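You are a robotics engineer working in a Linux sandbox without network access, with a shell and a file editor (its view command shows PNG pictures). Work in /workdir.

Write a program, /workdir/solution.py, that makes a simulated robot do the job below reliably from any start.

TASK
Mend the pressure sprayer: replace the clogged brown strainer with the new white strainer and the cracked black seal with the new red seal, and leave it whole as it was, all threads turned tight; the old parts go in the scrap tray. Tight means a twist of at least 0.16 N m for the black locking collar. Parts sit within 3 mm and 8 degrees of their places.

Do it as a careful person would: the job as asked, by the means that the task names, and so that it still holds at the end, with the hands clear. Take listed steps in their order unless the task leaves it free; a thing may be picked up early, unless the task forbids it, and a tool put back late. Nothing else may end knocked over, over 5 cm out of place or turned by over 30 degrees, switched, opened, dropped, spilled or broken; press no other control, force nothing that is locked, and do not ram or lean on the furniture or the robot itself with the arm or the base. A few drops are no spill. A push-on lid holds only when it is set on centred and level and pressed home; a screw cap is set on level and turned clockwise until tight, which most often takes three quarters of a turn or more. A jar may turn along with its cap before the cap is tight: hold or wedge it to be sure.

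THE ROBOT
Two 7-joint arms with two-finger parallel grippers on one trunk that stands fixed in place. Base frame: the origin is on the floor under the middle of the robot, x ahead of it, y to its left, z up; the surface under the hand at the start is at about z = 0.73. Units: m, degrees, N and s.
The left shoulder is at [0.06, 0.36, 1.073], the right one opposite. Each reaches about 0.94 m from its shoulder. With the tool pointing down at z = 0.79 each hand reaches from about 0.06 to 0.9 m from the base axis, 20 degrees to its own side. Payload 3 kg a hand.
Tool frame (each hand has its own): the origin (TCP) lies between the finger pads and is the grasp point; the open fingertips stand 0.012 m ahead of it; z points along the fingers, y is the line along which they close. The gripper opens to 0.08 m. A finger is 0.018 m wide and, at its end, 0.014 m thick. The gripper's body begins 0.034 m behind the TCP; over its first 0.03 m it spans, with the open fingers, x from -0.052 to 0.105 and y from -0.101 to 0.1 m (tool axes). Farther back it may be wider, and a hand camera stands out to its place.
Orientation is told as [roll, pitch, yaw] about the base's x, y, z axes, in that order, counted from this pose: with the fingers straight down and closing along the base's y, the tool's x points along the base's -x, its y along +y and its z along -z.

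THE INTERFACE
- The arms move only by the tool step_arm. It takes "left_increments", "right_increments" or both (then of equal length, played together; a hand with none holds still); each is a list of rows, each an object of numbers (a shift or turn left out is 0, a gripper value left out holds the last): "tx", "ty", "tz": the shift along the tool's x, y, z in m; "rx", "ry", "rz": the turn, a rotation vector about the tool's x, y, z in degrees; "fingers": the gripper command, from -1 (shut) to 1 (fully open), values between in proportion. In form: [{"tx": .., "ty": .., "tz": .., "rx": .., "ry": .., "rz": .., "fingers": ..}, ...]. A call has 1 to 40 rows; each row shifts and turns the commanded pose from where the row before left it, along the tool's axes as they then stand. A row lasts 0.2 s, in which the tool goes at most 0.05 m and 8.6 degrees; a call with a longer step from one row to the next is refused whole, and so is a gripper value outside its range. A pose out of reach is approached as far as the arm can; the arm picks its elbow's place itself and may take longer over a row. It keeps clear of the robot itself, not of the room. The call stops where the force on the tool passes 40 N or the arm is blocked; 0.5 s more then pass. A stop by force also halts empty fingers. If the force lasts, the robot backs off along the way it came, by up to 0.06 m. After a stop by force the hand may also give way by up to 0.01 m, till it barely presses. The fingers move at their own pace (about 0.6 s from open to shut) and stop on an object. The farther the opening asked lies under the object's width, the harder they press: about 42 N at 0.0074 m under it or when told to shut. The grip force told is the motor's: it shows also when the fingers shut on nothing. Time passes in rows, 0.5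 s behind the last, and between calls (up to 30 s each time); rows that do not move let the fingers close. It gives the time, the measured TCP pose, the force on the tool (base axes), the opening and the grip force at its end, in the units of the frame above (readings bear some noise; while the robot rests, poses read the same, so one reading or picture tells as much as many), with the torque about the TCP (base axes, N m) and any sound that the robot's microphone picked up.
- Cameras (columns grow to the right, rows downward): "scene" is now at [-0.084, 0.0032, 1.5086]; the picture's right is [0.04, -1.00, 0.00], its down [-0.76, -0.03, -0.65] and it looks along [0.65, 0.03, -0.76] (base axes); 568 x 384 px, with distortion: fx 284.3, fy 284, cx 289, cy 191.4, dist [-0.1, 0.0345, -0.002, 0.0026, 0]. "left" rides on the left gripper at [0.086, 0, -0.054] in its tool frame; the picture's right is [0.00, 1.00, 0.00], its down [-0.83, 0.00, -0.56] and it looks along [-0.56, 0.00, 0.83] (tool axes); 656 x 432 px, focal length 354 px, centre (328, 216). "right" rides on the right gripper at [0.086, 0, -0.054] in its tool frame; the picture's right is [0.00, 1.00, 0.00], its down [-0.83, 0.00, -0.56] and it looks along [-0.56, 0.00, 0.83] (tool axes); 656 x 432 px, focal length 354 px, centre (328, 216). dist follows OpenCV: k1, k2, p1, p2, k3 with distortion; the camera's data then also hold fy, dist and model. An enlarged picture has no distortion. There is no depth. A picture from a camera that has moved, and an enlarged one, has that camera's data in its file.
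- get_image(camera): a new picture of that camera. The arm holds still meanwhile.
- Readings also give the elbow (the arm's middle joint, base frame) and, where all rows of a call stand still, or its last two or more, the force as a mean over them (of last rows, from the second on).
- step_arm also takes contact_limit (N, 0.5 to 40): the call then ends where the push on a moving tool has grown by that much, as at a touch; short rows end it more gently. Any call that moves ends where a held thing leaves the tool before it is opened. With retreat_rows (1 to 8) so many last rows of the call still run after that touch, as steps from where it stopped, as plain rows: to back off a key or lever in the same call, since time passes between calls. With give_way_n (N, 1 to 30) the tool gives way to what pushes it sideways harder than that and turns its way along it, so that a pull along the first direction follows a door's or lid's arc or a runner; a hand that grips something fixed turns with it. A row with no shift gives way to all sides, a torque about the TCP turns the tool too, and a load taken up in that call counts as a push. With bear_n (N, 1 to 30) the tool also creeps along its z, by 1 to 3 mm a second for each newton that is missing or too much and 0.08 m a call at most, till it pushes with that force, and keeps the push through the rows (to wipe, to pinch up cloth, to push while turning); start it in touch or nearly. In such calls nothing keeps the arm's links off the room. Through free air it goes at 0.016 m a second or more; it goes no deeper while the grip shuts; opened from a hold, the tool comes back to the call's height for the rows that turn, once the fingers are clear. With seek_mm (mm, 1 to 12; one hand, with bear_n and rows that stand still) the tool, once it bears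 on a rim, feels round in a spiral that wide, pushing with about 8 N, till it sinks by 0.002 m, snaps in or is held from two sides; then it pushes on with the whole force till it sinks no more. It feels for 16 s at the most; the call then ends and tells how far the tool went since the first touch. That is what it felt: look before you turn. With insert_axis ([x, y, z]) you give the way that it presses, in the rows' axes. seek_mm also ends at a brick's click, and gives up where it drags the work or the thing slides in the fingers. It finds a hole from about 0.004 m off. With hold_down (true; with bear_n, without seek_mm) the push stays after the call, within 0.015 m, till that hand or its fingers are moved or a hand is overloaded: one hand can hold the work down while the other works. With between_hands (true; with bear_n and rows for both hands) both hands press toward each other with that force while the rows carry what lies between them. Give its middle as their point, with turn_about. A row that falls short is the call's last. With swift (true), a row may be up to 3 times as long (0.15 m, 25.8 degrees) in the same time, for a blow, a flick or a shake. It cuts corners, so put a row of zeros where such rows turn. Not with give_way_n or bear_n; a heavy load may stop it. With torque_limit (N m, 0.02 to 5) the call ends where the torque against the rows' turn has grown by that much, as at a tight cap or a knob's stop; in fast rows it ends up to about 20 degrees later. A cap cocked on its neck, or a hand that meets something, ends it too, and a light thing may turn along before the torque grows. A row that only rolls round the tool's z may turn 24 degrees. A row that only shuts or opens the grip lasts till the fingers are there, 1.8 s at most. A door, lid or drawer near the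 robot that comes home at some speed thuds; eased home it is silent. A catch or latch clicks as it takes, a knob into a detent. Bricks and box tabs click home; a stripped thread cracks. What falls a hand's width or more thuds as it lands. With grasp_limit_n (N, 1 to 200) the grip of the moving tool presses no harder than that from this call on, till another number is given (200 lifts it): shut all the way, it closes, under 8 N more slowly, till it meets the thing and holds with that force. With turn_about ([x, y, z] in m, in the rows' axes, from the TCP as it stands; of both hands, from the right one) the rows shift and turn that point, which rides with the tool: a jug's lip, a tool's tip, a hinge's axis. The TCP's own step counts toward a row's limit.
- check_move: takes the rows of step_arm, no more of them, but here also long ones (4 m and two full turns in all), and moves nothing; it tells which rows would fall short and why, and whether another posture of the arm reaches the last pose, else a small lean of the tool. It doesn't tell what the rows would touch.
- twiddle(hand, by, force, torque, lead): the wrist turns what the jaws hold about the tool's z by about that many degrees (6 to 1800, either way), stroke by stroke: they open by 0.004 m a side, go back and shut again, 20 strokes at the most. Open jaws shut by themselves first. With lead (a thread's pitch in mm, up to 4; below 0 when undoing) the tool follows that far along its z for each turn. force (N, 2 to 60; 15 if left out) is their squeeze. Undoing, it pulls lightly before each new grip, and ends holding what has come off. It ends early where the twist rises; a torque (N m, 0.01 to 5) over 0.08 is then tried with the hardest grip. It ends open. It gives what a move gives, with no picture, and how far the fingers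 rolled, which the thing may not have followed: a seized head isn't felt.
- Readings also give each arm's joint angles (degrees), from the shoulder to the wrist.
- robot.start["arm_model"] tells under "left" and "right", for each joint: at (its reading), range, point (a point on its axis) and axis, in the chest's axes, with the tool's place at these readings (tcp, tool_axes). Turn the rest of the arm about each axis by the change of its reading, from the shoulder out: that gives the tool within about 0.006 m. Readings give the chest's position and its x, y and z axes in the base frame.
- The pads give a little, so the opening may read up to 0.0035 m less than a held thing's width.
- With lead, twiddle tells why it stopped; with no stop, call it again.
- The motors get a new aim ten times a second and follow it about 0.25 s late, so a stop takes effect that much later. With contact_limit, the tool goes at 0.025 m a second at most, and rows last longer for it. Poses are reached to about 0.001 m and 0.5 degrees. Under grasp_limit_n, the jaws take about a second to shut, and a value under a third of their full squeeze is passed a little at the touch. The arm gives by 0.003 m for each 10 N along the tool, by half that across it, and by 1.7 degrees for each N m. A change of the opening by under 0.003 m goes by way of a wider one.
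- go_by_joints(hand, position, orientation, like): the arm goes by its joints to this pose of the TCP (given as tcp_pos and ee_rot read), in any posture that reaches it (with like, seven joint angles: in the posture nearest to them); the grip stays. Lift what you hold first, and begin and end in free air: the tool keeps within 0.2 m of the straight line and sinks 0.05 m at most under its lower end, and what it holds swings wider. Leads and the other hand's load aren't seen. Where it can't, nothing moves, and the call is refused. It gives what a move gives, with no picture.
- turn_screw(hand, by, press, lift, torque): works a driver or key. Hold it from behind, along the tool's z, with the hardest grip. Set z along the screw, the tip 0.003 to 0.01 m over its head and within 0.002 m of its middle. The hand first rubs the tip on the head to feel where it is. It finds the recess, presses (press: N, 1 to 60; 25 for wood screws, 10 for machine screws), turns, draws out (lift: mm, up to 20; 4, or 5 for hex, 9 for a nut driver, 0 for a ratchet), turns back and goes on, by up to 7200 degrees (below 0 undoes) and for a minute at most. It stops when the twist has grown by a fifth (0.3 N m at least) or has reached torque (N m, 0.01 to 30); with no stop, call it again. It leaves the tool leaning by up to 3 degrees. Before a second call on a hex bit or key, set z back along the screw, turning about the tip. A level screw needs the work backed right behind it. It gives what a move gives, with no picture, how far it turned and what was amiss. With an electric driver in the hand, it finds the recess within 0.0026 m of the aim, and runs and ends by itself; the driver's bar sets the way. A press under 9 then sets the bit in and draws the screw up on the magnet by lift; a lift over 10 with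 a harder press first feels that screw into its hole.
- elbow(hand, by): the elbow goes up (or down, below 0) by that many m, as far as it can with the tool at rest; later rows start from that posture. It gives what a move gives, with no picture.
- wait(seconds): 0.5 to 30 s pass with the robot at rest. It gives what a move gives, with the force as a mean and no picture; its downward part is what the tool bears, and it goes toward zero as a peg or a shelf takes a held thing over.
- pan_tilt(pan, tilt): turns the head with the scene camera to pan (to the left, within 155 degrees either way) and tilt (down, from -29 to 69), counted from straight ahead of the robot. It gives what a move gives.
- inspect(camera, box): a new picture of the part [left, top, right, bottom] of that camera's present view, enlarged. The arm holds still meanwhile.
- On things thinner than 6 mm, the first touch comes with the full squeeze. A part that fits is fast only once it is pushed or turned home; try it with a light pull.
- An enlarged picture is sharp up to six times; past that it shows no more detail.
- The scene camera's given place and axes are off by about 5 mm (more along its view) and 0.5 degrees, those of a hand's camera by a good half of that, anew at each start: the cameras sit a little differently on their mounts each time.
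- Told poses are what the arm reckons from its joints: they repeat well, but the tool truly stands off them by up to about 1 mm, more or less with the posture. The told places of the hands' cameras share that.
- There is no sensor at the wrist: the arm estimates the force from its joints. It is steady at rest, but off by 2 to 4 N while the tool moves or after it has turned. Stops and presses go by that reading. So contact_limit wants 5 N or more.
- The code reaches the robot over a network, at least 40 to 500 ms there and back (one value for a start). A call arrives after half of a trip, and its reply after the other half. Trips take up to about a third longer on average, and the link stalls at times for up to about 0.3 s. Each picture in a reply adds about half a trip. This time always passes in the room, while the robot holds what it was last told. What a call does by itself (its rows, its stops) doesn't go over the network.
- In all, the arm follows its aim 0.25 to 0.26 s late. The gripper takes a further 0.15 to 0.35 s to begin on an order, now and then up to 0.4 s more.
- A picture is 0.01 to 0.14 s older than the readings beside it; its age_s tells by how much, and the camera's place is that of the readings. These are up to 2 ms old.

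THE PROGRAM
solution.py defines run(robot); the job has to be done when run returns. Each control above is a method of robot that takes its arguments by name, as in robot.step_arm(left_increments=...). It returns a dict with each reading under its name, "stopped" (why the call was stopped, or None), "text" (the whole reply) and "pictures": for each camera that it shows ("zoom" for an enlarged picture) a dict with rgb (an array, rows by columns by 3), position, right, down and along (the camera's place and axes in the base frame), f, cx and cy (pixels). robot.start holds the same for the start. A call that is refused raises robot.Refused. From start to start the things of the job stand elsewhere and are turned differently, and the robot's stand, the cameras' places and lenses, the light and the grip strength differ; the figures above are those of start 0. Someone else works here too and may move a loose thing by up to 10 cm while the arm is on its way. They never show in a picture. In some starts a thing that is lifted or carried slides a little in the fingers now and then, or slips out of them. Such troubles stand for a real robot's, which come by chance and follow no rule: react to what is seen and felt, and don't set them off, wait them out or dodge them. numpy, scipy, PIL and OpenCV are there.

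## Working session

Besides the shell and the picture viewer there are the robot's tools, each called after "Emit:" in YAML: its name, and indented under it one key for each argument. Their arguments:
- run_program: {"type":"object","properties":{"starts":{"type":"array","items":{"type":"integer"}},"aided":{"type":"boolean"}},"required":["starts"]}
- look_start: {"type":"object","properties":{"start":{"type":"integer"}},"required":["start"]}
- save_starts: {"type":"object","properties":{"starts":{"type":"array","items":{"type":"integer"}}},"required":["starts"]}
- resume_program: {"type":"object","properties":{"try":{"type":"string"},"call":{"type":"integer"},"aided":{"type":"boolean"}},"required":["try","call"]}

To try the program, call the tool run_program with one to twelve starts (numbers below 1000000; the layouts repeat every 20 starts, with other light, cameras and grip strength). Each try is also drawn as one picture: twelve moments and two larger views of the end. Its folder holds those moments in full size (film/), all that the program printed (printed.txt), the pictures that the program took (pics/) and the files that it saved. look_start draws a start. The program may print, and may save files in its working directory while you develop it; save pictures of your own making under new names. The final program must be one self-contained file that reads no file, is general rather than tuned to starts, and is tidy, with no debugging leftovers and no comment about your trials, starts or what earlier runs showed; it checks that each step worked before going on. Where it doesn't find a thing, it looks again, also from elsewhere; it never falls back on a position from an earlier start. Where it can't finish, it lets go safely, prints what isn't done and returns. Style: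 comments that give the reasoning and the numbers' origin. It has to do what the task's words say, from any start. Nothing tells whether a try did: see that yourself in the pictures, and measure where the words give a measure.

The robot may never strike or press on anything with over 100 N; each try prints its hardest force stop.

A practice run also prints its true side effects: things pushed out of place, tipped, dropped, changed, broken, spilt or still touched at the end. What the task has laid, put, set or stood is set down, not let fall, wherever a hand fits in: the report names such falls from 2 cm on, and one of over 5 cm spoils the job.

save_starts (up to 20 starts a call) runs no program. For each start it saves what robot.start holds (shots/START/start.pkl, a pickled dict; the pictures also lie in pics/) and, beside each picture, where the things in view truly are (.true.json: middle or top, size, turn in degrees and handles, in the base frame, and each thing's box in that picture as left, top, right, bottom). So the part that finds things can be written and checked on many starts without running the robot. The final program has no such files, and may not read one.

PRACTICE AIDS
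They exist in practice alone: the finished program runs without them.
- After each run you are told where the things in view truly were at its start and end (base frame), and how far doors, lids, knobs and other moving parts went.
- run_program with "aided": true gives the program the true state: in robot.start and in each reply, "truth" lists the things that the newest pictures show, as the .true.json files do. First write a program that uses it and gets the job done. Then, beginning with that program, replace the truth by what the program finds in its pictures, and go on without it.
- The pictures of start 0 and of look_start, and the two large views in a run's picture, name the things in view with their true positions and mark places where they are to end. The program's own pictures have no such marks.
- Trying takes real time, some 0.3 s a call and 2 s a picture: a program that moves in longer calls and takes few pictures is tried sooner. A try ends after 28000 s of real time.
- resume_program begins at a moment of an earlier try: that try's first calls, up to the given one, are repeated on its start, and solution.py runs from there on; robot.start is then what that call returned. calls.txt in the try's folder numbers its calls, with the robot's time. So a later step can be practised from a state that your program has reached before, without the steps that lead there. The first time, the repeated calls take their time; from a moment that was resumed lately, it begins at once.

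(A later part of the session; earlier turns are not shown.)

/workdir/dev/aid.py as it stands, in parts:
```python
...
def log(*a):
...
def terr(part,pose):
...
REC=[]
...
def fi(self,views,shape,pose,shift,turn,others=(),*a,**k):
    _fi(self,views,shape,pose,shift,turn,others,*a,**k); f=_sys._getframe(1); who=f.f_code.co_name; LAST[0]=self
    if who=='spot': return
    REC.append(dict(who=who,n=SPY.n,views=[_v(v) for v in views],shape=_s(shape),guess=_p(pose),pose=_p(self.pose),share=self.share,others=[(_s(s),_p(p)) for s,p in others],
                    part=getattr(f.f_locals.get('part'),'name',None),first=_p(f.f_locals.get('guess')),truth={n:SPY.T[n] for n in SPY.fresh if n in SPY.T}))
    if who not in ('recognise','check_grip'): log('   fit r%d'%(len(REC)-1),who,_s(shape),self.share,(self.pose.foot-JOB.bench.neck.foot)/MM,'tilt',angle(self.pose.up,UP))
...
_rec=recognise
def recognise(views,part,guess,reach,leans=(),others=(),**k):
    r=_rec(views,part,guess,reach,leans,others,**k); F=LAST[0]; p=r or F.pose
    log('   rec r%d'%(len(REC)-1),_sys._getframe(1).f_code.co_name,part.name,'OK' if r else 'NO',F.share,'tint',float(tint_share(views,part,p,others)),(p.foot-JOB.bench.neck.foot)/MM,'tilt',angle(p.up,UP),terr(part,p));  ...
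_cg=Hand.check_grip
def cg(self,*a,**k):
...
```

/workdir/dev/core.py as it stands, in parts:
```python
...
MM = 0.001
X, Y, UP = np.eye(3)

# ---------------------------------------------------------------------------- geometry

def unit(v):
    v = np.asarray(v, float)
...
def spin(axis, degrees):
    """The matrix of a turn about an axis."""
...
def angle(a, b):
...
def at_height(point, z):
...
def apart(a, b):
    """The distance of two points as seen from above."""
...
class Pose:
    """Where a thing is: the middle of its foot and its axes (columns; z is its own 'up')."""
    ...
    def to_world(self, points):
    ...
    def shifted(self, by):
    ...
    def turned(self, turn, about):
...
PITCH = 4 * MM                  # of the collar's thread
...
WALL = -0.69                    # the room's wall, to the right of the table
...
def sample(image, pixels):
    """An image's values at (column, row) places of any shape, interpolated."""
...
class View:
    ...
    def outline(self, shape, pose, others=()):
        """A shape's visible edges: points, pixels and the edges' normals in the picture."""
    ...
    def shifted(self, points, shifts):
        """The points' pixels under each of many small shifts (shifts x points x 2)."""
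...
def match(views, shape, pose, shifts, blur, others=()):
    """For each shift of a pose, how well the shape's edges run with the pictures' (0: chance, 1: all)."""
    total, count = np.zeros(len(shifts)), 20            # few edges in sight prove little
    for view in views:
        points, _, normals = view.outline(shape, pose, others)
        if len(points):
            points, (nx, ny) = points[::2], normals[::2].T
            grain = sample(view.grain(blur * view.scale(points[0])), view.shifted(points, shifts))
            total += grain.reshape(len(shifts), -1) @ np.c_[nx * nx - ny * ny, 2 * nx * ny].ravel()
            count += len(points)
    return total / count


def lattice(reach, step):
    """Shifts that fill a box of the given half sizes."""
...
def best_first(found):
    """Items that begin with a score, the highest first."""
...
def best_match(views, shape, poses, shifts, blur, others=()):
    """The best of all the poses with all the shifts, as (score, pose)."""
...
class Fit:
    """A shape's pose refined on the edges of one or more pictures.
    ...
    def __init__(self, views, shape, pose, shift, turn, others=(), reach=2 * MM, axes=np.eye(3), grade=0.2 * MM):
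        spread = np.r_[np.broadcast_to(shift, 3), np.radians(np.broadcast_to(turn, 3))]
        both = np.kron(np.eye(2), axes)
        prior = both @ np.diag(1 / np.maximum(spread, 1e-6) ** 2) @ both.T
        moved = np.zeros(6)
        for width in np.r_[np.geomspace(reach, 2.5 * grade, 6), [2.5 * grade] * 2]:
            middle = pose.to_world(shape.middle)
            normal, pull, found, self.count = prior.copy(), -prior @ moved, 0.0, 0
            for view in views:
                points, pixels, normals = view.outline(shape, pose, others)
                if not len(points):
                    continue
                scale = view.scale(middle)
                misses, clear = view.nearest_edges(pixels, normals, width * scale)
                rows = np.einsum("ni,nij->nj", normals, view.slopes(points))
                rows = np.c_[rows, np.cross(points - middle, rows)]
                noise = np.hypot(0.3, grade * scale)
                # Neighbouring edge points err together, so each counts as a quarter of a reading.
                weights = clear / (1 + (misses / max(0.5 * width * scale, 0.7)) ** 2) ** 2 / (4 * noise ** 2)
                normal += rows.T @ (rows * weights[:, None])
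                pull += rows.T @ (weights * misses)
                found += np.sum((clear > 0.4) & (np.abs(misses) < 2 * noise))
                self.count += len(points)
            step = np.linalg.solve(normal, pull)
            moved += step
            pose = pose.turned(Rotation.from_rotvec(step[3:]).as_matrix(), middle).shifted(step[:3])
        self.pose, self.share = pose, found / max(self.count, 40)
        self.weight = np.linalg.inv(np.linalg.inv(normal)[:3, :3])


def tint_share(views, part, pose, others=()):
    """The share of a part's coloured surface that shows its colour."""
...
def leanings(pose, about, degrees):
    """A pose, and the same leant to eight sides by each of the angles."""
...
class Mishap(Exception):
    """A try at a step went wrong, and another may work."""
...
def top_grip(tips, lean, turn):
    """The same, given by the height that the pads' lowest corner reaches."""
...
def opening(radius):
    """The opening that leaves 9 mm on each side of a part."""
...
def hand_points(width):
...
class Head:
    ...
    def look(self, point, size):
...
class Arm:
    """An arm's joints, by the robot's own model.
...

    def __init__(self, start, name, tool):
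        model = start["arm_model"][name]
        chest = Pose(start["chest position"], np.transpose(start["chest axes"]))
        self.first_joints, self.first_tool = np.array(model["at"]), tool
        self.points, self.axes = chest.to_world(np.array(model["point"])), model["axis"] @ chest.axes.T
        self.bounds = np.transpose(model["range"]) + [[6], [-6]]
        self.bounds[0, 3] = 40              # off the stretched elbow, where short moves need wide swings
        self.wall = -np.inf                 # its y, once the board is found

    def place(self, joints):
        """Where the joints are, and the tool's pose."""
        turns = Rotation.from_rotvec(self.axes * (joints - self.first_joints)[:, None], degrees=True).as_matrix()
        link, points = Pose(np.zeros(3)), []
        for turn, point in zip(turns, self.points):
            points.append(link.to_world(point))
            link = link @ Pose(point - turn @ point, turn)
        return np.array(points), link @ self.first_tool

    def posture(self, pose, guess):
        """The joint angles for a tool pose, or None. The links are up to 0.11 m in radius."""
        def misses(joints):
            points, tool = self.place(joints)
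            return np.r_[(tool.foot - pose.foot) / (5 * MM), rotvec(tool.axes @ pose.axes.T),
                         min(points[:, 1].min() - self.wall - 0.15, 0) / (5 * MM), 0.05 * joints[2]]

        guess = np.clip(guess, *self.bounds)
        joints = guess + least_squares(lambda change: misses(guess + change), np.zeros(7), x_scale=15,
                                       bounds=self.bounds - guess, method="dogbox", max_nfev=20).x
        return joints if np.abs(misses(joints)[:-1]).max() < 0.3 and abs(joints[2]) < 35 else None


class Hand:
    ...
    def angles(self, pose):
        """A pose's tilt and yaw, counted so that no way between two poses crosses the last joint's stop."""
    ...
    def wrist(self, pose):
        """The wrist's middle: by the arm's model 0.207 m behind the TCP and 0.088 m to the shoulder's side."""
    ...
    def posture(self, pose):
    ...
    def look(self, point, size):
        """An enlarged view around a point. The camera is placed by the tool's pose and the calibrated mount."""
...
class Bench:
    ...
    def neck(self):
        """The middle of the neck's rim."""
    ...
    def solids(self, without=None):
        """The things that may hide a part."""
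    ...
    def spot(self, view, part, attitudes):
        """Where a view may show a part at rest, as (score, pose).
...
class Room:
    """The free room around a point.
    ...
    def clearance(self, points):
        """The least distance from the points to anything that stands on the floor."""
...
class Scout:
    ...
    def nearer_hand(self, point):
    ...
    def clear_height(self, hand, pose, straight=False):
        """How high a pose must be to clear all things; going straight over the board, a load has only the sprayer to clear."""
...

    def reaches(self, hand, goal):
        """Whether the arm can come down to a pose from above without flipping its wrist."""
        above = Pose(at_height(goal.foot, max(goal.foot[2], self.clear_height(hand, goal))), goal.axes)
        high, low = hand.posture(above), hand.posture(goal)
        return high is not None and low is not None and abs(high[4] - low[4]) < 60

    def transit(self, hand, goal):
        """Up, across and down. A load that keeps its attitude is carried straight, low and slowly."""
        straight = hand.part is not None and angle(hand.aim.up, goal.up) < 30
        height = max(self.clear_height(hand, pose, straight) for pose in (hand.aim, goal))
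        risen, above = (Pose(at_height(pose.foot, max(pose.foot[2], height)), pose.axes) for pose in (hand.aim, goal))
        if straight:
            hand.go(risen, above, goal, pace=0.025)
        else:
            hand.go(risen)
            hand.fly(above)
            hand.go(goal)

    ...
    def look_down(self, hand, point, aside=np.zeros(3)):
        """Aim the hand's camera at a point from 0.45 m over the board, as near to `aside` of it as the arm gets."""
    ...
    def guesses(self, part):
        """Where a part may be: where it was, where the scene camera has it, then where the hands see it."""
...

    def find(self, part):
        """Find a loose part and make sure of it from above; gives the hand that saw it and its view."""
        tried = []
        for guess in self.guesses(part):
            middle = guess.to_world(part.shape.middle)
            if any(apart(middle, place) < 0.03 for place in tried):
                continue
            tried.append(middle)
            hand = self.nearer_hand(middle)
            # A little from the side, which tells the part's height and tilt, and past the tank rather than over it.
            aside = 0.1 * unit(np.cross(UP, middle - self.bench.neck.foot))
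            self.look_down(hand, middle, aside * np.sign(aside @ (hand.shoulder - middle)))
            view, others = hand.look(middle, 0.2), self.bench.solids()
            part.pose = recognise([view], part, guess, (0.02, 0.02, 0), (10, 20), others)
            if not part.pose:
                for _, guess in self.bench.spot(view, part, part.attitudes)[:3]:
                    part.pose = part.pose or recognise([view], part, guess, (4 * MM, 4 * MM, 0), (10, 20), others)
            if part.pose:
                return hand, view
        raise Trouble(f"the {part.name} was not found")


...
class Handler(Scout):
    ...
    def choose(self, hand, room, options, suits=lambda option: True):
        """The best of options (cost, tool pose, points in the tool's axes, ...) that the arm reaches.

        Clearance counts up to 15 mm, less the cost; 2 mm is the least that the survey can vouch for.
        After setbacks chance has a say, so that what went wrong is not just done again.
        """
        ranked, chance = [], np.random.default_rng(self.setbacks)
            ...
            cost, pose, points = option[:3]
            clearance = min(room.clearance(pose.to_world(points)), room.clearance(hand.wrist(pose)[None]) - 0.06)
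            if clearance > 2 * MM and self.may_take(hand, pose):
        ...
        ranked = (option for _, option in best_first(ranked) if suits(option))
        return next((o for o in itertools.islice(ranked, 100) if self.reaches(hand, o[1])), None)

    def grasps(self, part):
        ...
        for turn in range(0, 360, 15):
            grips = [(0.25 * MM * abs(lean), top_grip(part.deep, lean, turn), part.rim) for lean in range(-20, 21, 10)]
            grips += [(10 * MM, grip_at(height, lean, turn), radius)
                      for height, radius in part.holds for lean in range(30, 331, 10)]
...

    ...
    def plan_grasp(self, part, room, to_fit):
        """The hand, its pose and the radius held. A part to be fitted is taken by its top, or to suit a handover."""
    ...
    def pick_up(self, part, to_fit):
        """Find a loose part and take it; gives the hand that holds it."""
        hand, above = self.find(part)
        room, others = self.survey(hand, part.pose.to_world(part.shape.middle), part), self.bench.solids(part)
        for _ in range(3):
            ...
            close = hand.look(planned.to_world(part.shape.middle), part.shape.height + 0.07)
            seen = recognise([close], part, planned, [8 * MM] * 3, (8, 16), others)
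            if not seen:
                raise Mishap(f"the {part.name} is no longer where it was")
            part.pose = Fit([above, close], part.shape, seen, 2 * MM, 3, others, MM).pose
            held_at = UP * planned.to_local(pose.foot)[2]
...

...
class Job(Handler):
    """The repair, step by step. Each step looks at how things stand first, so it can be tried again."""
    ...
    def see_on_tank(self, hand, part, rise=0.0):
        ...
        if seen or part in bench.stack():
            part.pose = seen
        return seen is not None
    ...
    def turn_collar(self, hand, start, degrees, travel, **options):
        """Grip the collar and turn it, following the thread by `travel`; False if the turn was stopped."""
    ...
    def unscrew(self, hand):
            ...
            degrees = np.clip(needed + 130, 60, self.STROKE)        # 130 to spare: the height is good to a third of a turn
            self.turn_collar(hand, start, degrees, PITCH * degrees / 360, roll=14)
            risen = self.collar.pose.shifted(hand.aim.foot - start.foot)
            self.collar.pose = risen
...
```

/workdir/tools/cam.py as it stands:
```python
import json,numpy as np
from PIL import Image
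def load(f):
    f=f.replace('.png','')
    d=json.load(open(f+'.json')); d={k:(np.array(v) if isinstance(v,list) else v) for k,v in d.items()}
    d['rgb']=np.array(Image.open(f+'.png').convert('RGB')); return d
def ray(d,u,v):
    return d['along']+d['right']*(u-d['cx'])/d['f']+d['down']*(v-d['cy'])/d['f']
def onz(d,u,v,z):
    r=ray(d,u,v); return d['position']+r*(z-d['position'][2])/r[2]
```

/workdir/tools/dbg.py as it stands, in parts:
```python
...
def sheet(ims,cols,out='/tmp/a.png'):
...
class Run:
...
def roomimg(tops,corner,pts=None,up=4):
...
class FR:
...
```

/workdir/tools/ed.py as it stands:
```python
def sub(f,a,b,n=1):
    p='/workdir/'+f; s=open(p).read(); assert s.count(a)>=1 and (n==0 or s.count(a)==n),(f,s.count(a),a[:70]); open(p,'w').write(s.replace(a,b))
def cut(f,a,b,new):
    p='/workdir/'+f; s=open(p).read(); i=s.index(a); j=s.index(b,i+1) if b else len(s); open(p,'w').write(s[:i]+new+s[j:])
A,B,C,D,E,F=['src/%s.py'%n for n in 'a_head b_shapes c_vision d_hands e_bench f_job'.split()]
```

View /tmp/a.png

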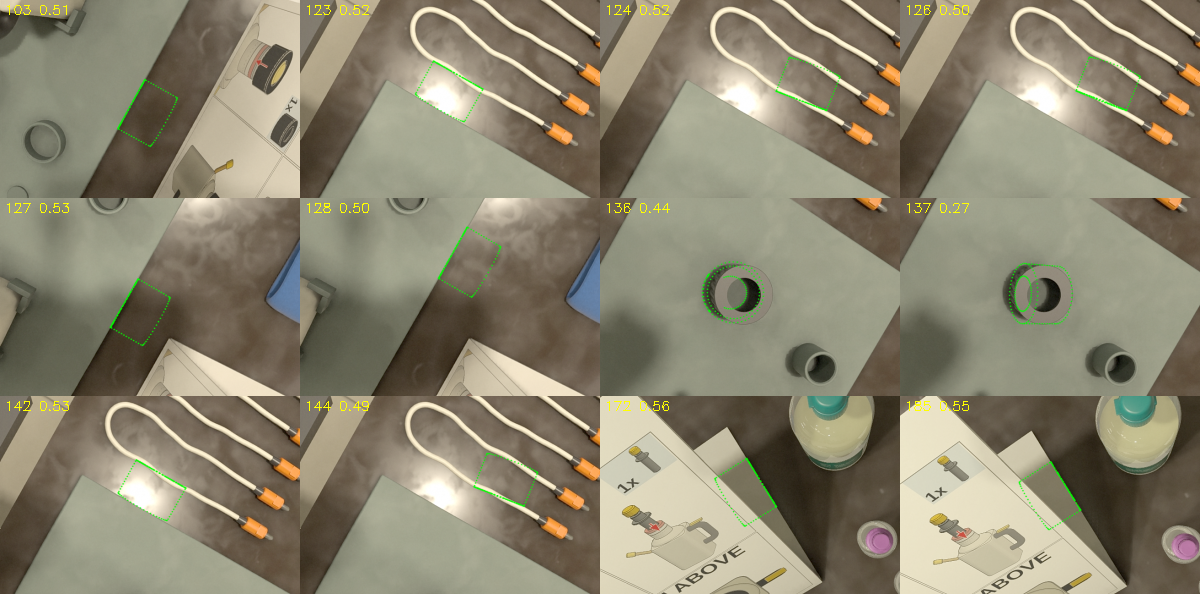

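```bash
cd /workdir && ./py - <<'EOF'
from ed import *
cut(C,'        points, _, normals = view.outline(shape, pose, others)','            total += grain','''        points, pixels, normals = view.outline(shape, pose, others)
        if len(points):
            # One point in each 4 mm of the picture, or a rim seen edge-on would count many times over.
            scale = view.scale(points[0])
            _, spread = np.unique(np.round(pixels / (4 * MM * scale)) @ [1, 1e4], return_index=True)
            points, (nx, ny) = points[spread], normals[spread].T
            grain = sample(view.grain(blur * scale), view.shifted(points, shifts))
''')
cut(C,'def recognise(',None,'''def recognise(views, part, guess, reach, leans, others=(), either_end=False):
    """A part's pose near a guess, or None where the pictures do not show that part there."""
    shape, found = part.shape, []
    middle = guess.to_world(shape.middle)
    for flip in (0, 180) if either_end else (0,):
        poses = leanings(guess.turned(spin(guess.axes[:, 0], flip), middle), middle, leans)
        _, pose = best_match(views, shape, poses, lattice(reach, 2 * MM), 1.2 * MM, others)
        poses = leanings(pose, pose.to_world(shape.middle), [4])
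        _, pose = best_match(views, shape, poses, lattice([2 * MM] * 3, MM), 0.6 * MM, others)
        fit = Fit(views, shape, pose, 3 * MM, 5, others)
        found.append((fit.score, fit))
    score, fit = best_first(found)[0]
    return fit.pose if score > 0.4 and fit.share > 0.45 and tint_share(views, part, fit.pose, others) > 0.4 else None


''')
sub(C,'''        self.weight = np.linalg.inv(''','''        self.score = match(views, shape, pose, np.zeros((1, 3)), 3 * grade, others)[0]
        self.weight = np.linalg.inv(''')
cut(D,'    def place(self, joints)','    def posture(self, pose, guess)','''    def links(self, joints):
        """How the chest and each link stand against the start."""
        turns = Rotation.from_rotvec(self.axes * (joints - self.first_joints)[:, None], degrees=True).as_matrix()
        links = [Pose(np.zeros(3))]
        for turn, point in zip(turns, self.points):
            links.append(links[-1] @ Pose(point - turn @ point, turn))
        return links

    def forearm(self, joints):
        """The middles of the balls that make up the forearm's front half."""
        return self.links(joints)[5].to_world(self.balls)

''')
sub(D,'''            points, tool = self.place(joints)
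''','''            links = self.links(joints)
            tool, elbow = links[-1] @ self.first_tool, links[3].to_world(self.points[3])
''')
sub(D,"min(points[:, 1].min() - self.wall","min(elbow[1] - self.wall")
sub(D,"The links are up to 0.11 m in radius.","The elbow, 0.11 m in radius, keeps off the wall.")
sub(D,'''        self.wall = -np.inf ''','''        # Toward the wrist the forearm bends to the robot's middle, along the sixth joint's axis.
        inward, back = -self.axes[5] * np.sign(self.axes[5, 1] * self.points[0, 1]), unit(self.points[3] - self.points[5])
        self.balls = self.points[5] + np.array([(0, 0), (40, 0), (80, 0), (70, 60), (50, 120), (0, 180)]) * MM @ [inward, back]
        self.wall = -np.inf ''')
sub(D,'''    """

    def __init__(self, start, name, tool):''','''    """

    RADIUS = 52 * MM            # of the forearm

    def __init__(self, start, name, tool):''')
cut(F,'    def reaches(','    def transit(','''    def reaches(self, hand, goal, room=None):
        """Whether the arm can come down to a pose without flipping its wrist, and with room for the forearm."""
        low = hand.posture(goal)
        if low is None or room and room.clearance(hand.arm.forearm(low)) < Arm.RADIUS + 6 * MM:
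            return False
        high = hand.posture(Pose(at_height(goal.foot, max(goal.foot[2], self.clear_height(hand, goal))), goal.axes))
        return high is not None and abs(high[4] - low[4]) < 60

''')
sub(F,"room.clearance(hand.wrist(pose)[None]) - 0.06)","room.clearance(hand.wrist(pose)[None]) - Arm.RADIUS)")
sub(F,"itertools.islice(ranked, 100) if self.reaches(hand, o[1])","itertools.islice(ranked, 300) if self.reaches(hand, o[1], room)")
cut(F,'    def find(self, part)','\n\n# ------','''    def look_for(self, hand, part, guess):
        """A part's pose at or around a guess, or None. Two views have to agree on it.

        From above little hides it; from the side, past the tank rather than over it, its tilt shows.
        """
        bench, middle = self.bench, guess.to_world(part.shape.middle)
        self.look_down(hand, middle)
        view = hand.look(middle, 0.24)
        seen = recognise([view], part, guess, (0.02, 0.02, 0), (10, 20), bench.solids(), either_end=True)
        if not seen:
            for _, guess in bench.spot(view, part, part.attitudes)[:3]:
                seen = seen or recognise([view], part, guess, (4 * MM, 4 * MM, 0), (10, 20), bench.solids(), either_end=True)
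        if not seen:
            return None
        middle = seen.to_world(part.shape.middle)
        aside = 0.24 * unit(np.cross(UP, middle - bench.neck.foot))
        aside *= np.sign(aside @ (hand.shoulder - middle))
        for turn in (0, 180, 90, 270):
            self.look_down(hand, middle, spin(UP, turn) @ aside)
            pose = recognise([hand.look(middle, 0.15)], part, seen, (6 * MM, 6 * MM, 0.012), (10, 20), bench.solids(), either_end=True)
            if pose:
                return pose
        return None

    def find(self, part):
        """Find a loose part; gives the hand that saw it."""
        tried = []
        for guess in self.guesses(part):
            middle = guess.to_world(part.shape.middle)
            if all(apart(middle, place) > 0.03 for place in tried):
                tried.append(middle)
                hand = self.nearer_hand(middle)
                part.pose = self.look_for(hand, part, guess)
                if part.pose:
                    return hand
        raise Mishap(f"the {part.name} was not found")
''')
sub(F,"        hand, above = self.find(part)\n","        hand = self.find(part)\n")
sub(F,"(8, 16), others)\n            if not seen:","(8, 16), others, either_end=True)\n            if not seen:")
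sub(F,"part.pose = Fit([above, close], part.shape, seen, 2 * MM, 3, others, MM).pose","part.pose = seen")
sub(F,'''            grips = [(0.25 * MM * abs(lean), top_grip(part.deep, lean, turn), part.rim) for lean in range(-20, 21, 10)]
''','''            grips = [(0.25 * MM * abs(lean) + 0.8 * abs(off), top_grip(part.deep, lean, turn).shifted(spin(UP, turn) @ X * off), part.rim)
                     for lean in range(-25, 26, 5) for off in (-4 * MM, 0, 4 * MM)]
''')
sub(F,'''            self.turn_collar(hand, start, degrees, PITCH * degrees / 360, roll=14)
''','''            # A collar that has only just caught its thread does not turn backward, and is not forced to.
            self.turn_collar(hand, start, degrees, PITCH * degrees / 360, roll=14, torque_limit=1.5 if needed > 200 else self.TIGHT)
''')
cut('dev/aid.py','def recognise(','_cg=','''def recognise(views,part,guess,reach,leans=(),others=(),**k):
    n=len(REC); r=_rec(views,part,guess,reach,leans,others,**k); i=max(range(n,len(REC)),key=lambda i:REC[i]['score']); F=REC[i]; p=Pose(*F['pose'])
    log('   rec r%d'%i,_sys._getframe(1).f_code.co_name,part.name,'OK' if r else 'NO',F['share'],'sc',*[x['score'] for x in REC[n:]],'tint',float(tint_share(views,part,p,others)),(p.foot-JOB.bench.neck.foot)/MM,'tilt',angle(p.up,UP),terr(part,p)); return r
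''')
sub('dev/aid.py',"share=self.share,","share=self.share,score=self.score,")
EOF
./py /tmp/t14.py 014 016
cat > /tmp/t15.py <<'E'
from dbg import *
def setup(n,st,k,name):
    R=Run(n,st); m=R[k]; J=Job(FR(st)); B=J.bench; B.board,B.tray=m.board,m.tray; J.right.arm.wall=B.board.foot[1]+WALL
    for p,q in zip(B.parts,m.parts): p.pose=q and Pose(*q)
    p=getattr(J,name); return R,J,p,m
if __name__=='__main__':
  ims=[]
  for st,k,kk in ((11,52,78),(11,77,78),(15,51,52),(15,55,52)):
    R,J,p,m=setup(16,st,k,'new_seal'); p.pose=R[kk].pose; room=Room(J.bench,m.views,p.pose.foot,p); t0=time.time()
    try: h,pose,rad=J.plan_grasp(p,room,True); P=pose.to_world(hand_points(opening(rad))); q=h.posture(pose); print(h.name,h.angles(pose),room.clearance(P)/MM,room.clearance(h.arm.forearm(q))/MM,q,time.time()-t0); P=np.vstack([P,h.arm.forearm(q)])
    except Mishap as e: print(e); P=None
    ims.append(roomimg(room.tops,room.corner,P,3)[40:-40,40:-40])
  sheet(ims,4)
E
./py /tmp/t15.py
```

```text
014_start0 24 True 0.85 0.46 [0.55 0.09 0.92] 1
016_start11 24 True 0.88 0.5 [0.41 0.14 0.92] 1
016_start11 50 True 0.86 0.49 [0.4  0.14 0.84] 1
016_start11 136 True 0.46 0.38 [0.37 0.34 0.78] 173
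016_start11 137 True 0.36 0.25 [0.39 0.35 0.76] 71
016_start7 113 False 1.0 0.46 [0.14 0.26 0.76] 101
(False, '', False, 1) 8 top [[0.39, 0.19, 0.4], [0.22, 0.13, 0.88], [0.21, 0.16, 0.0], [0.49, 0.41, 0.0], [0.17, 0.12, 0.01]]
(False, '', True, 1) 94 top [[1.0, 0.46, 1.0], [0.73, 0.44, 0.65], [0.55, 0.43, 0.49], [0.37, 0.42, 1.0], [0.38, 0.37, 0.62]]
(True, 'collar', False, 1) 24 min [0.86 0.58 0.82] med [0.91 0.66 0.91]
(True, 'collar', True, 1) 11 min [0.36 0.25 0.7 ] med [0.98 0.65 1.  ]
(True, 'new seal', False, 1) 16 min [0.92 0.61 0.95] med [0.95 0.7  1.  ]
(True, 'new seal', True, 1) 13 min [0.71 0.72 0.96] med [0.85 0.74 0.98]
(True, 'new strainer', False, 1) 17 min [0.53 0.49 0.71] med [0.86 0.61 0.8 ]
(True, 'new strainer', True, 1) 12 min [0.64 0.68 0.77] med [0.79 0.74 1.  ]
(True, 'old seal', False, 1) 8 min [0.83 0.46 0.82] med [0.87 0.54 0.86]
(True, 'old seal', True, 1) 7 min [0.83 0.63 0.98] med [0.88 0.67 1.  ]
(True, 'old strainer', False, 1) 7 min [0.81 0.59 0.82] med [0.85 0.62 0.92]
(True, 'old strainer', True, 1) 7 min [0.88 0.7  0.84] med [0.93 0.71 0.86]
(True, 'pump', False, 1) 21 min [0.78 0.53 0.83] med [0.86 0.59 0.87]
(True, 'pump', True, 1) 7 min [0.84 0.62 0.49] med [0.89 0.72 0.88]
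no hand can get at the new seal
left [  -2.67   14.37 -170.36] 2.0605164579227404 62.011965057590636 [  24.71   30.74    0.    127.98   14.98   34.26 -159.01] 0.5089149475097656
left [-2.93  4.95 32.66] 6.252263995797875 61.455787952523714 [25.55 65.69 -0.   61.04  5.73 56.59 54.92] 0.483410120010376
left [-1.75  5.5  17.65] 16.73181833906327 64.91418276052647 [25.7  66.62  0.   59.06  4.65 58.59 40.79] 0.4972567558288574
```

```bash
cd /workdir && wc -l src/*.py && cat mk && cat py
```

```text
  189 src/a_head.py
  102 src/b_shapes.py
  238 src/c_vision.py
  315 src/d_hands.py
  169 src/e_bench.py
  691 src/f_job.py
 1704 total
#!/bin/bash
# ./mk [extra dev files]: dev build with logging;  ./mk final: clean build
cd /workdir; ./build.sh
if [ "$1" = final ]; then cp dev/core.py solution.py; else cat dev/core.py dev/aid.py "$@" > solution.py; fi
cd /tmp && python3 -c "import solution" && wc -l /workdir/solution.py
#!/bin/bash
cd /workdir; ./build.sh; PYTHONPATH=$PYTHONPATH:/workdir/tools exec python3 "$@"
```

```bash
cd /workdir && cat src/a_head.py src/b_shapes.py
```

```text
"""Mend the pressure sprayer: new strainer, new seal, old parts into the scrap tray.

The leaflet gives the stack on the tank's neck, from below: strainer, seal, pump, collar.
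All four are turned parts, so one method finds them all: the edges of a solid of revolution
are fitted to the pictures. The fits have under a millimetre of play, so each hand's camera
is first calibrated on the sprayer, and each part is measured again as it sits in the fingers.

Units: m, degrees, N; tables of shapes are in mm.
"""
import contextlib
import functools
import itertools

import cv2
import numpy as np
from scipy import ndimage
from scipy.optimize import least_squares
from scipy.spatial.transform import Rotation

MM = 0.001
X, Y, UP = np.eye(3)


# ---------------------------------------------------------------------------- geometry

def unit(v):
    v = np.asarray(v, float)
    return v / np.maximum(np.linalg.norm(v, axis=-1, keepdims=True), 1e-12)


def spin(axis, degrees):
    """The matrix of a turn about an axis."""
    return Rotation.from_rotvec(unit(axis) * degrees, degrees=True).as_matrix()


def rotvec(matrix):
    """The rotation vector of a matrix, in degrees."""
    return Rotation.from_matrix(matrix).as_rotvec(degrees=True)


def angle(a, b):
    return float(np.degrees(np.arccos(np.clip(unit(a) @ unit(b), -1, 1))))


def across(axis):
    """Two unit vectors square to the axis and to each other."""
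    first = unit(np.cross(axis, X if abs(axis[0]) < 0.7 else Y))
    return first, np.cross(axis, first)


def swing(a, b):
    """The smallest turn that takes direction a to direction b."""
    normal = np.cross(a, b)
    return spin(normal if np.linalg.norm(normal) > 1e-9 else across(a)[0], angle(a, b))


def at_height(point, z):
    return np.array([point[0], point[1], z])


def apart(a, b):
    """The distance of two points as seen from above."""
    return float(np.hypot(a[0] - b[0], a[1] - b[1]))


class Pose:
    """Where a thing is: the middle of its foot and its axes (columns; z is its own 'up')."""

    def __init__(self, foot, axes=None):
        self.foot = np.array(foot, float)
        self.axes = np.eye(3) if axes is None else axes

    @property
    def up(self):
        return self.axes[:, 2]

    def at(self, height):
        return self.foot + self.up * height

    def to_world(self, points):
        return points @ self.axes.T + self.foot

    def to_local(self, points):
        return (points - self.foot) @ self.axes

    def shifted(self, by):
        return Pose(self.foot + by, self.axes)

    def turned(self, turn, about):
        return Pose(about + turn @ (self.foot - about), turn @ self.axes)

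    def inverse(self):
        return Pose(-self.foot @ self.axes, self.axes.T)

    def __matmul__(self, inner):
        return Pose(self.to_world(inner.foot), self.axes @ inner.axes)


class Turned:
    """A solid of revolution, given by its outline as (radius, height) in mm.

    The outline runs outward along the underside, up the outside and inward over the top.
    The corners listed in `faint` show no dependable line and are left out of the edges.
    """

    def __init__(self, outline, faint=()):
        self.outline = np.array(outline, float) * MM
        self.radius, self.height = self.outline.max(axis=0)
        self.middle = UP * (self.height + self.outline[:, 1].min()) / 2
        self.steps = np.roll(self.outline, -1, axis=0) - self.outline
        turn = np.linspace(0, 2 * np.pi, 48, endpoint=False)
        out = np.c_[np.cos(turn), np.sin(turn), 0 * turn]
        rings = [r * out + z * UP for k, (r, z) in enumerate(self.outline) if r > 0 and k not in faint]
        self.rings = np.vstack(rings), np.tile(np.cross(UP, out), (len(rings), 1))

    def hides(self, points, eye):
        """Which points the solid hides from the eye: each ray is cut with each cone and disc."""
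        ray = unit(eye - points)
        a = (ray[:, :2] ** 2).sum(1)[:, None]
        b = (ray[:, :2] * points[:, :2]).sum(1)[:, None]
        c = (points[:, :2] ** 2).sum(1)[:, None]
        z, rise = points[:, 2:], ray[:, 2:]
        (r0, z0), (dr, dz) = self.outline.T, self.steps.T
        flat = np.abs(dz) < 1e-9
        own = 0.7 * MM                      # a cut nearer than this is the point's own surface
        with np.errstate(all="ignore"):
            t = (z0 - z) / rise
            share = (np.sqrt(a * t * t + 2 * b * t + c) - r0) / dr
            hit = flat & (t > own) & (share >= 0) & (share <= 1)
            start, slope = r0 + dr / dz * (z - z0), dr / dz * rise
            qa, qb, qc = a - slope ** 2, b - start * slope, c - start ** 2
            for sign in (-1, 1):
                t = (-qb + sign * np.sqrt(qb * qb - qa * qc)) / qa
                share = (z + t * rise - z0) / dz
                hit |= ~flat & (t > own) & (share >= 0) & (share <= 1)
        return hit.any(axis=1)

    def edges(self, eye):
        """Points and directions of the corner lines and silhouettes that the eye sees."""
        points, directions = [self.rings[0]], [self.rings[1]]
        far, bearing = np.hypot(eye[0], eye[1]) + 1e-9, np.arctan2(eye[1], eye[0])
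        for (r, z), (dr, dz) in zip(self.outline, self.steps):
            if dz < 3 * MM:
                continue
            grazing = (r + dr / dz * (eye[2] - z)) / far
            if abs(grazing) < 1:
                count = int(np.ceil(dz / (3 * MM)))
                share = (np.arange(count)[:, None] + 0.5) / count
                for turn in bearing + np.arccos(grazing) * np.array([-1, 1]):
                    out = np.array([np.cos(turn), np.sin(turn), 0])
                    points.append((r + dr * share) * out + (z + dz * share) * UP)
                    directions.append(np.tile(unit(dr * out + dz * UP), (count, 1)))
        points, directions = np.vstack(points), np.vstack(directions)
        seen = ~self.hides(points, eye)
        return points[seen], directions[seen]

    def skin(self, low=-1.0, high=1.0, spacing=5 * MM):
        """Points spread over the surface between two heights."""
        points = []
        for corner, step in zip(self.outline, self.steps):
            count = round(np.linalg.norm(step) / spacing + 0.2)
            for r, z in corner + step * (np.arange(count)[:, None] + 0.5) / max(count, 1):
                if r > 0 and low <= z <= high:
                    turn = np.linspace(0, 2 * np.pi, max(4, int(2 * np.pi * r / spacing)), endpoint=False)
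                    points.append(np.c_[r * np.cos(turn), r * np.sin(turn), z + 0 * turn])
        return np.vstack(points)

    def lowest(self, pose):
        """The height of the solid's lowest point."""
        r, z = self.outline.T
        return pose.foot[2] + (z * pose.up[2] - r * np.hypot(*pose.up[:2])).min()


class Frame:
    """A thing known by straight edges, given as pairs of end points in mm."""

    def __init__(self, lines, spacing):
        points, directions = [], []
        for a, b in np.array(lines, float) * MM:
            count = int(np.linalg.norm(b - a) / spacing) + 1
            points.append(a + (b - a) * (np.arange(count)[:, None] + 0.5) / count)
            directions.append(np.tile(unit(b - a), (count, 1)))
        self.lines = np.vstack(points), np.vstack(directions)
        self.middle = self.lines[0].mean(axis=0)

    def edges(self, _eye):
        return self.lines


# ---------------------------------------------------------------------------- the things
# Shapes as measured on enlarged pictures, with the 46 mm of the flanges for a scale.

NECK = Turned([(0, -20), (23, -20), (23, 0), (20.5, 0), (19.5, -1.5), (19.5, -19), (0, -19)], faint=(1, 5))
TANK = Turned([(0, -176), (44, -176), (44, -30), (23, -20), (23, 0), (19.5, 0), (19.5, -170), (0, -170)])
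STRAINER = Turned([(0, 0), (16.7, 0), (18.5, 1.6), (18.5, 75), (23, 75), (23, 85), (17.5, 85), (16.5, 84),
                   (16.5, 2), (0, 2)], faint=(3, 8))
SEAL = Turned([(14, 0), (16, 0), (16, 4), (23, 4), (23, 12), (15, 12), (14, 11)], faint=(2,))
PUMP_TOP = [(13.6, 99), (5, 99), (5, 106), (14, 106), (15.5, 107.4), (15.5, 123), (12.6, 126), (0, 126)]
PUMP = Turned([(0, 0), (11.5, 0), (13.5, 2), (13.5, 78), (23, 78), (23, 81), (13.6, 81)] + PUMP_TOP,
              faint=(3, 6, 8, 9, 10))
COLLAR = Turned([(24.5, 0), (28.4, 0), (28.4, 37.2), (16.6, 37.2), (16.6, 32), (24.5, 32)], faint=(4, 5))
# The tight collar with the pump that stands out of it.
HEAD = Turned([(0, 0), (28.4, 0), (28.4, 37.2), (16.6, 37.2), (16.6, 32), (13.6, 32)]
              + [(r, z - 49.1) for r, z in PUMP_TOP], faint=(4, 5, 7, 8, 9))
HEAD_SEAT = -10.9 * MM          # its foot against the neck's rim
PITCH = 4 * MM                  # of the collar's thread
THREAD = 10 * MM                # its length: two and a half turns

# The repair board, counted from the point of its top under the tank's axis.
NECK_HEIGHT = 176 * MM
BOARD_THICKNESS = 8 * MM
BOARD_CORNERS = np.array([(-160, -310, 0), (140, -310, 0), (140, 310, 0), (-160, 310, 0)])
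BOARD = Frame(list(zip(BOARD_CORNERS, np.roll(BOARD_CORNERS, 1, axis=0))), 10 * MM)
STAND = Turned([(0, 0), (18, 0), (18, 45), (15, 45), (15, 1), (0, 1)], faint=(4,))      # the tube for the pump
STAND_PLACE = np.array([75, 175, 0]) * MM
# Boxes (low and high corner): tank, its corner stops, handle, wand, the pump's tube and a low ring.
FIXTURES = np.array([[(-46, -46, 0), (46, 46, 152)], [(-56, -56, 0), (56, 56, 25)],
                     [(-10, -93, 0), (10, 0, 165)], [(-9, 0, 0), (9, 107, 170)],
                     [(57, 157, 0), (93, 193, 45)], [(53, -197, 0), (97, -153, 16)]]) * MM
WALL = -0.69                    # the room's wall, to the right of the table
TALLEST = 0.26                  # over the board: the leaflet's top; nothing on the table is higher

# The scrap tray, from the middle of its underside: the straight parts of its rim, its floor and walls.
TRAY = Frame([[(-72, s * y, 30), (72, s * y, 30)] for s in (-1, 1) for y in (57, 60)]
             + [[(s * x, -47, 30), (s * x, 47, 30)] for s in (-1, 1) for x in (82, 85)], 4 * MM)
TRAY_BOXES = np.array([[(-85, -60, 0), (85, 60, 4)], [(-85, -60, 0), (85, -55, 30)], [(-85, 55, 0), (85, 60, 30)],
                       [(-85, -60, 0), (-80, 60, 30)], [(80, -60, 0), (85, 60, 30)]]) * MM

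# Colours as ranges of log(red / green), log(green / blue) and log(brightness), each less the
# board's own value in the same camera; that takes out the light and the camera's cast.
COLOURS = {"board": ((-0.05, 0.05), (-0.08, 0.1), (-1.6, 0.4)),
           "table": ((0.18, 0.36), (0.0, 0.24), (-2.5, -0.5)),
           "red": ((0.55, 3), (-0.2, 0.6), (-2.5, 1)),
           "yellow": ((0.05, 0.45), (0.55, 4), (-2.5, 1)),
           "brown": ((0.3, 0.6), (0.27, 0.7), (-2.5, 0.4)),
           "black": ((0.03, 0.2), (-0.15, 0.2), (-3, 0.4)),
           "white": ((0.04, 0.2), (-0.12, 0.12), (-0.6, 1.5))}


class Part:
    """A loose part of the sprayer. Lengths are given in mm, heights from the part's foot.

    `tinted`: the height from which up it shows its colour. `lying`: its tilt on its side.
    `seat`: its foot's height over the neck's rim when it is in place.
    `rim`: the radius at which it is held from the top; the fingertips then reach down to `deep`,
    or to `shallow` where it sits on a part as wide as itself.
    `holds`: heights and radii at which it can be held from any other side.
    """

    def __init__(self, name, colour, shape, tinted, lying, seat, rim, deep, shallow, holds):
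        self.name, self.colour, self.shape = name, colour, shape
        self.seat, self.rim, self.deep, self.shallow = seat * MM, rim * MM, deep * MM, shallow * MM
        self.holds = np.array(holds) * MM
        self.skin, self.tint = shape.skin(), shape.skin(low=tinted * MM)
        self.attitudes = [np.eye(3), spin(X, 180)] + [spin(UP, a) @ spin(X, lying) for a in range(0, 360, 10)]
        self.pose = None                    # where it was last seen at rest
        self.handled = False


def strainer(name, colour):
    return Part(name, colour, STRAINER, 75, 86.5, -75, 23, 72, 77, [(15, 18.5), (30, 18.5), (45, 18.5)])


def seal(name, colour):
    return Part(name, colour, SEAL, 0, 90, 6, 23, 2, 6, [(8, 23)])


def pump():
    return Part("pump", "yellow", PUMP, 107, 83, -60, 15.5, 102, 102, [(35, 13.5), (55, 13.5)])


def collar():
    return Part("collar", "black", COLLAR, 0, 90, -10.9, 28.4, 23.5, 23.5, [(10, 28.4)])


def box_points(boxes, spacing):
    """Points spread over the faces of boxes."""
    points = []
    for low, high in boxes:
        lines = [np.linspace(a, b, int((b - a) / spacing) + 2) for a, b in zip(low, high)]
        grid = np.stack(np.meshgrid(*lines), axis=-1).reshape(-1, 3)
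        points.append(grid[((grid == low) | (grid == high)).any(axis=1)])
    return np.vstack(points)


def box_distance(boxes, points):
    """The least distance between boxes and points."""
    outside = np.maximum(np.maximum(boxes[:, None, 0] - points, points - boxes[:, None, 1]), 0)
    return np.linalg.norm(outside, axis=2).min()
```

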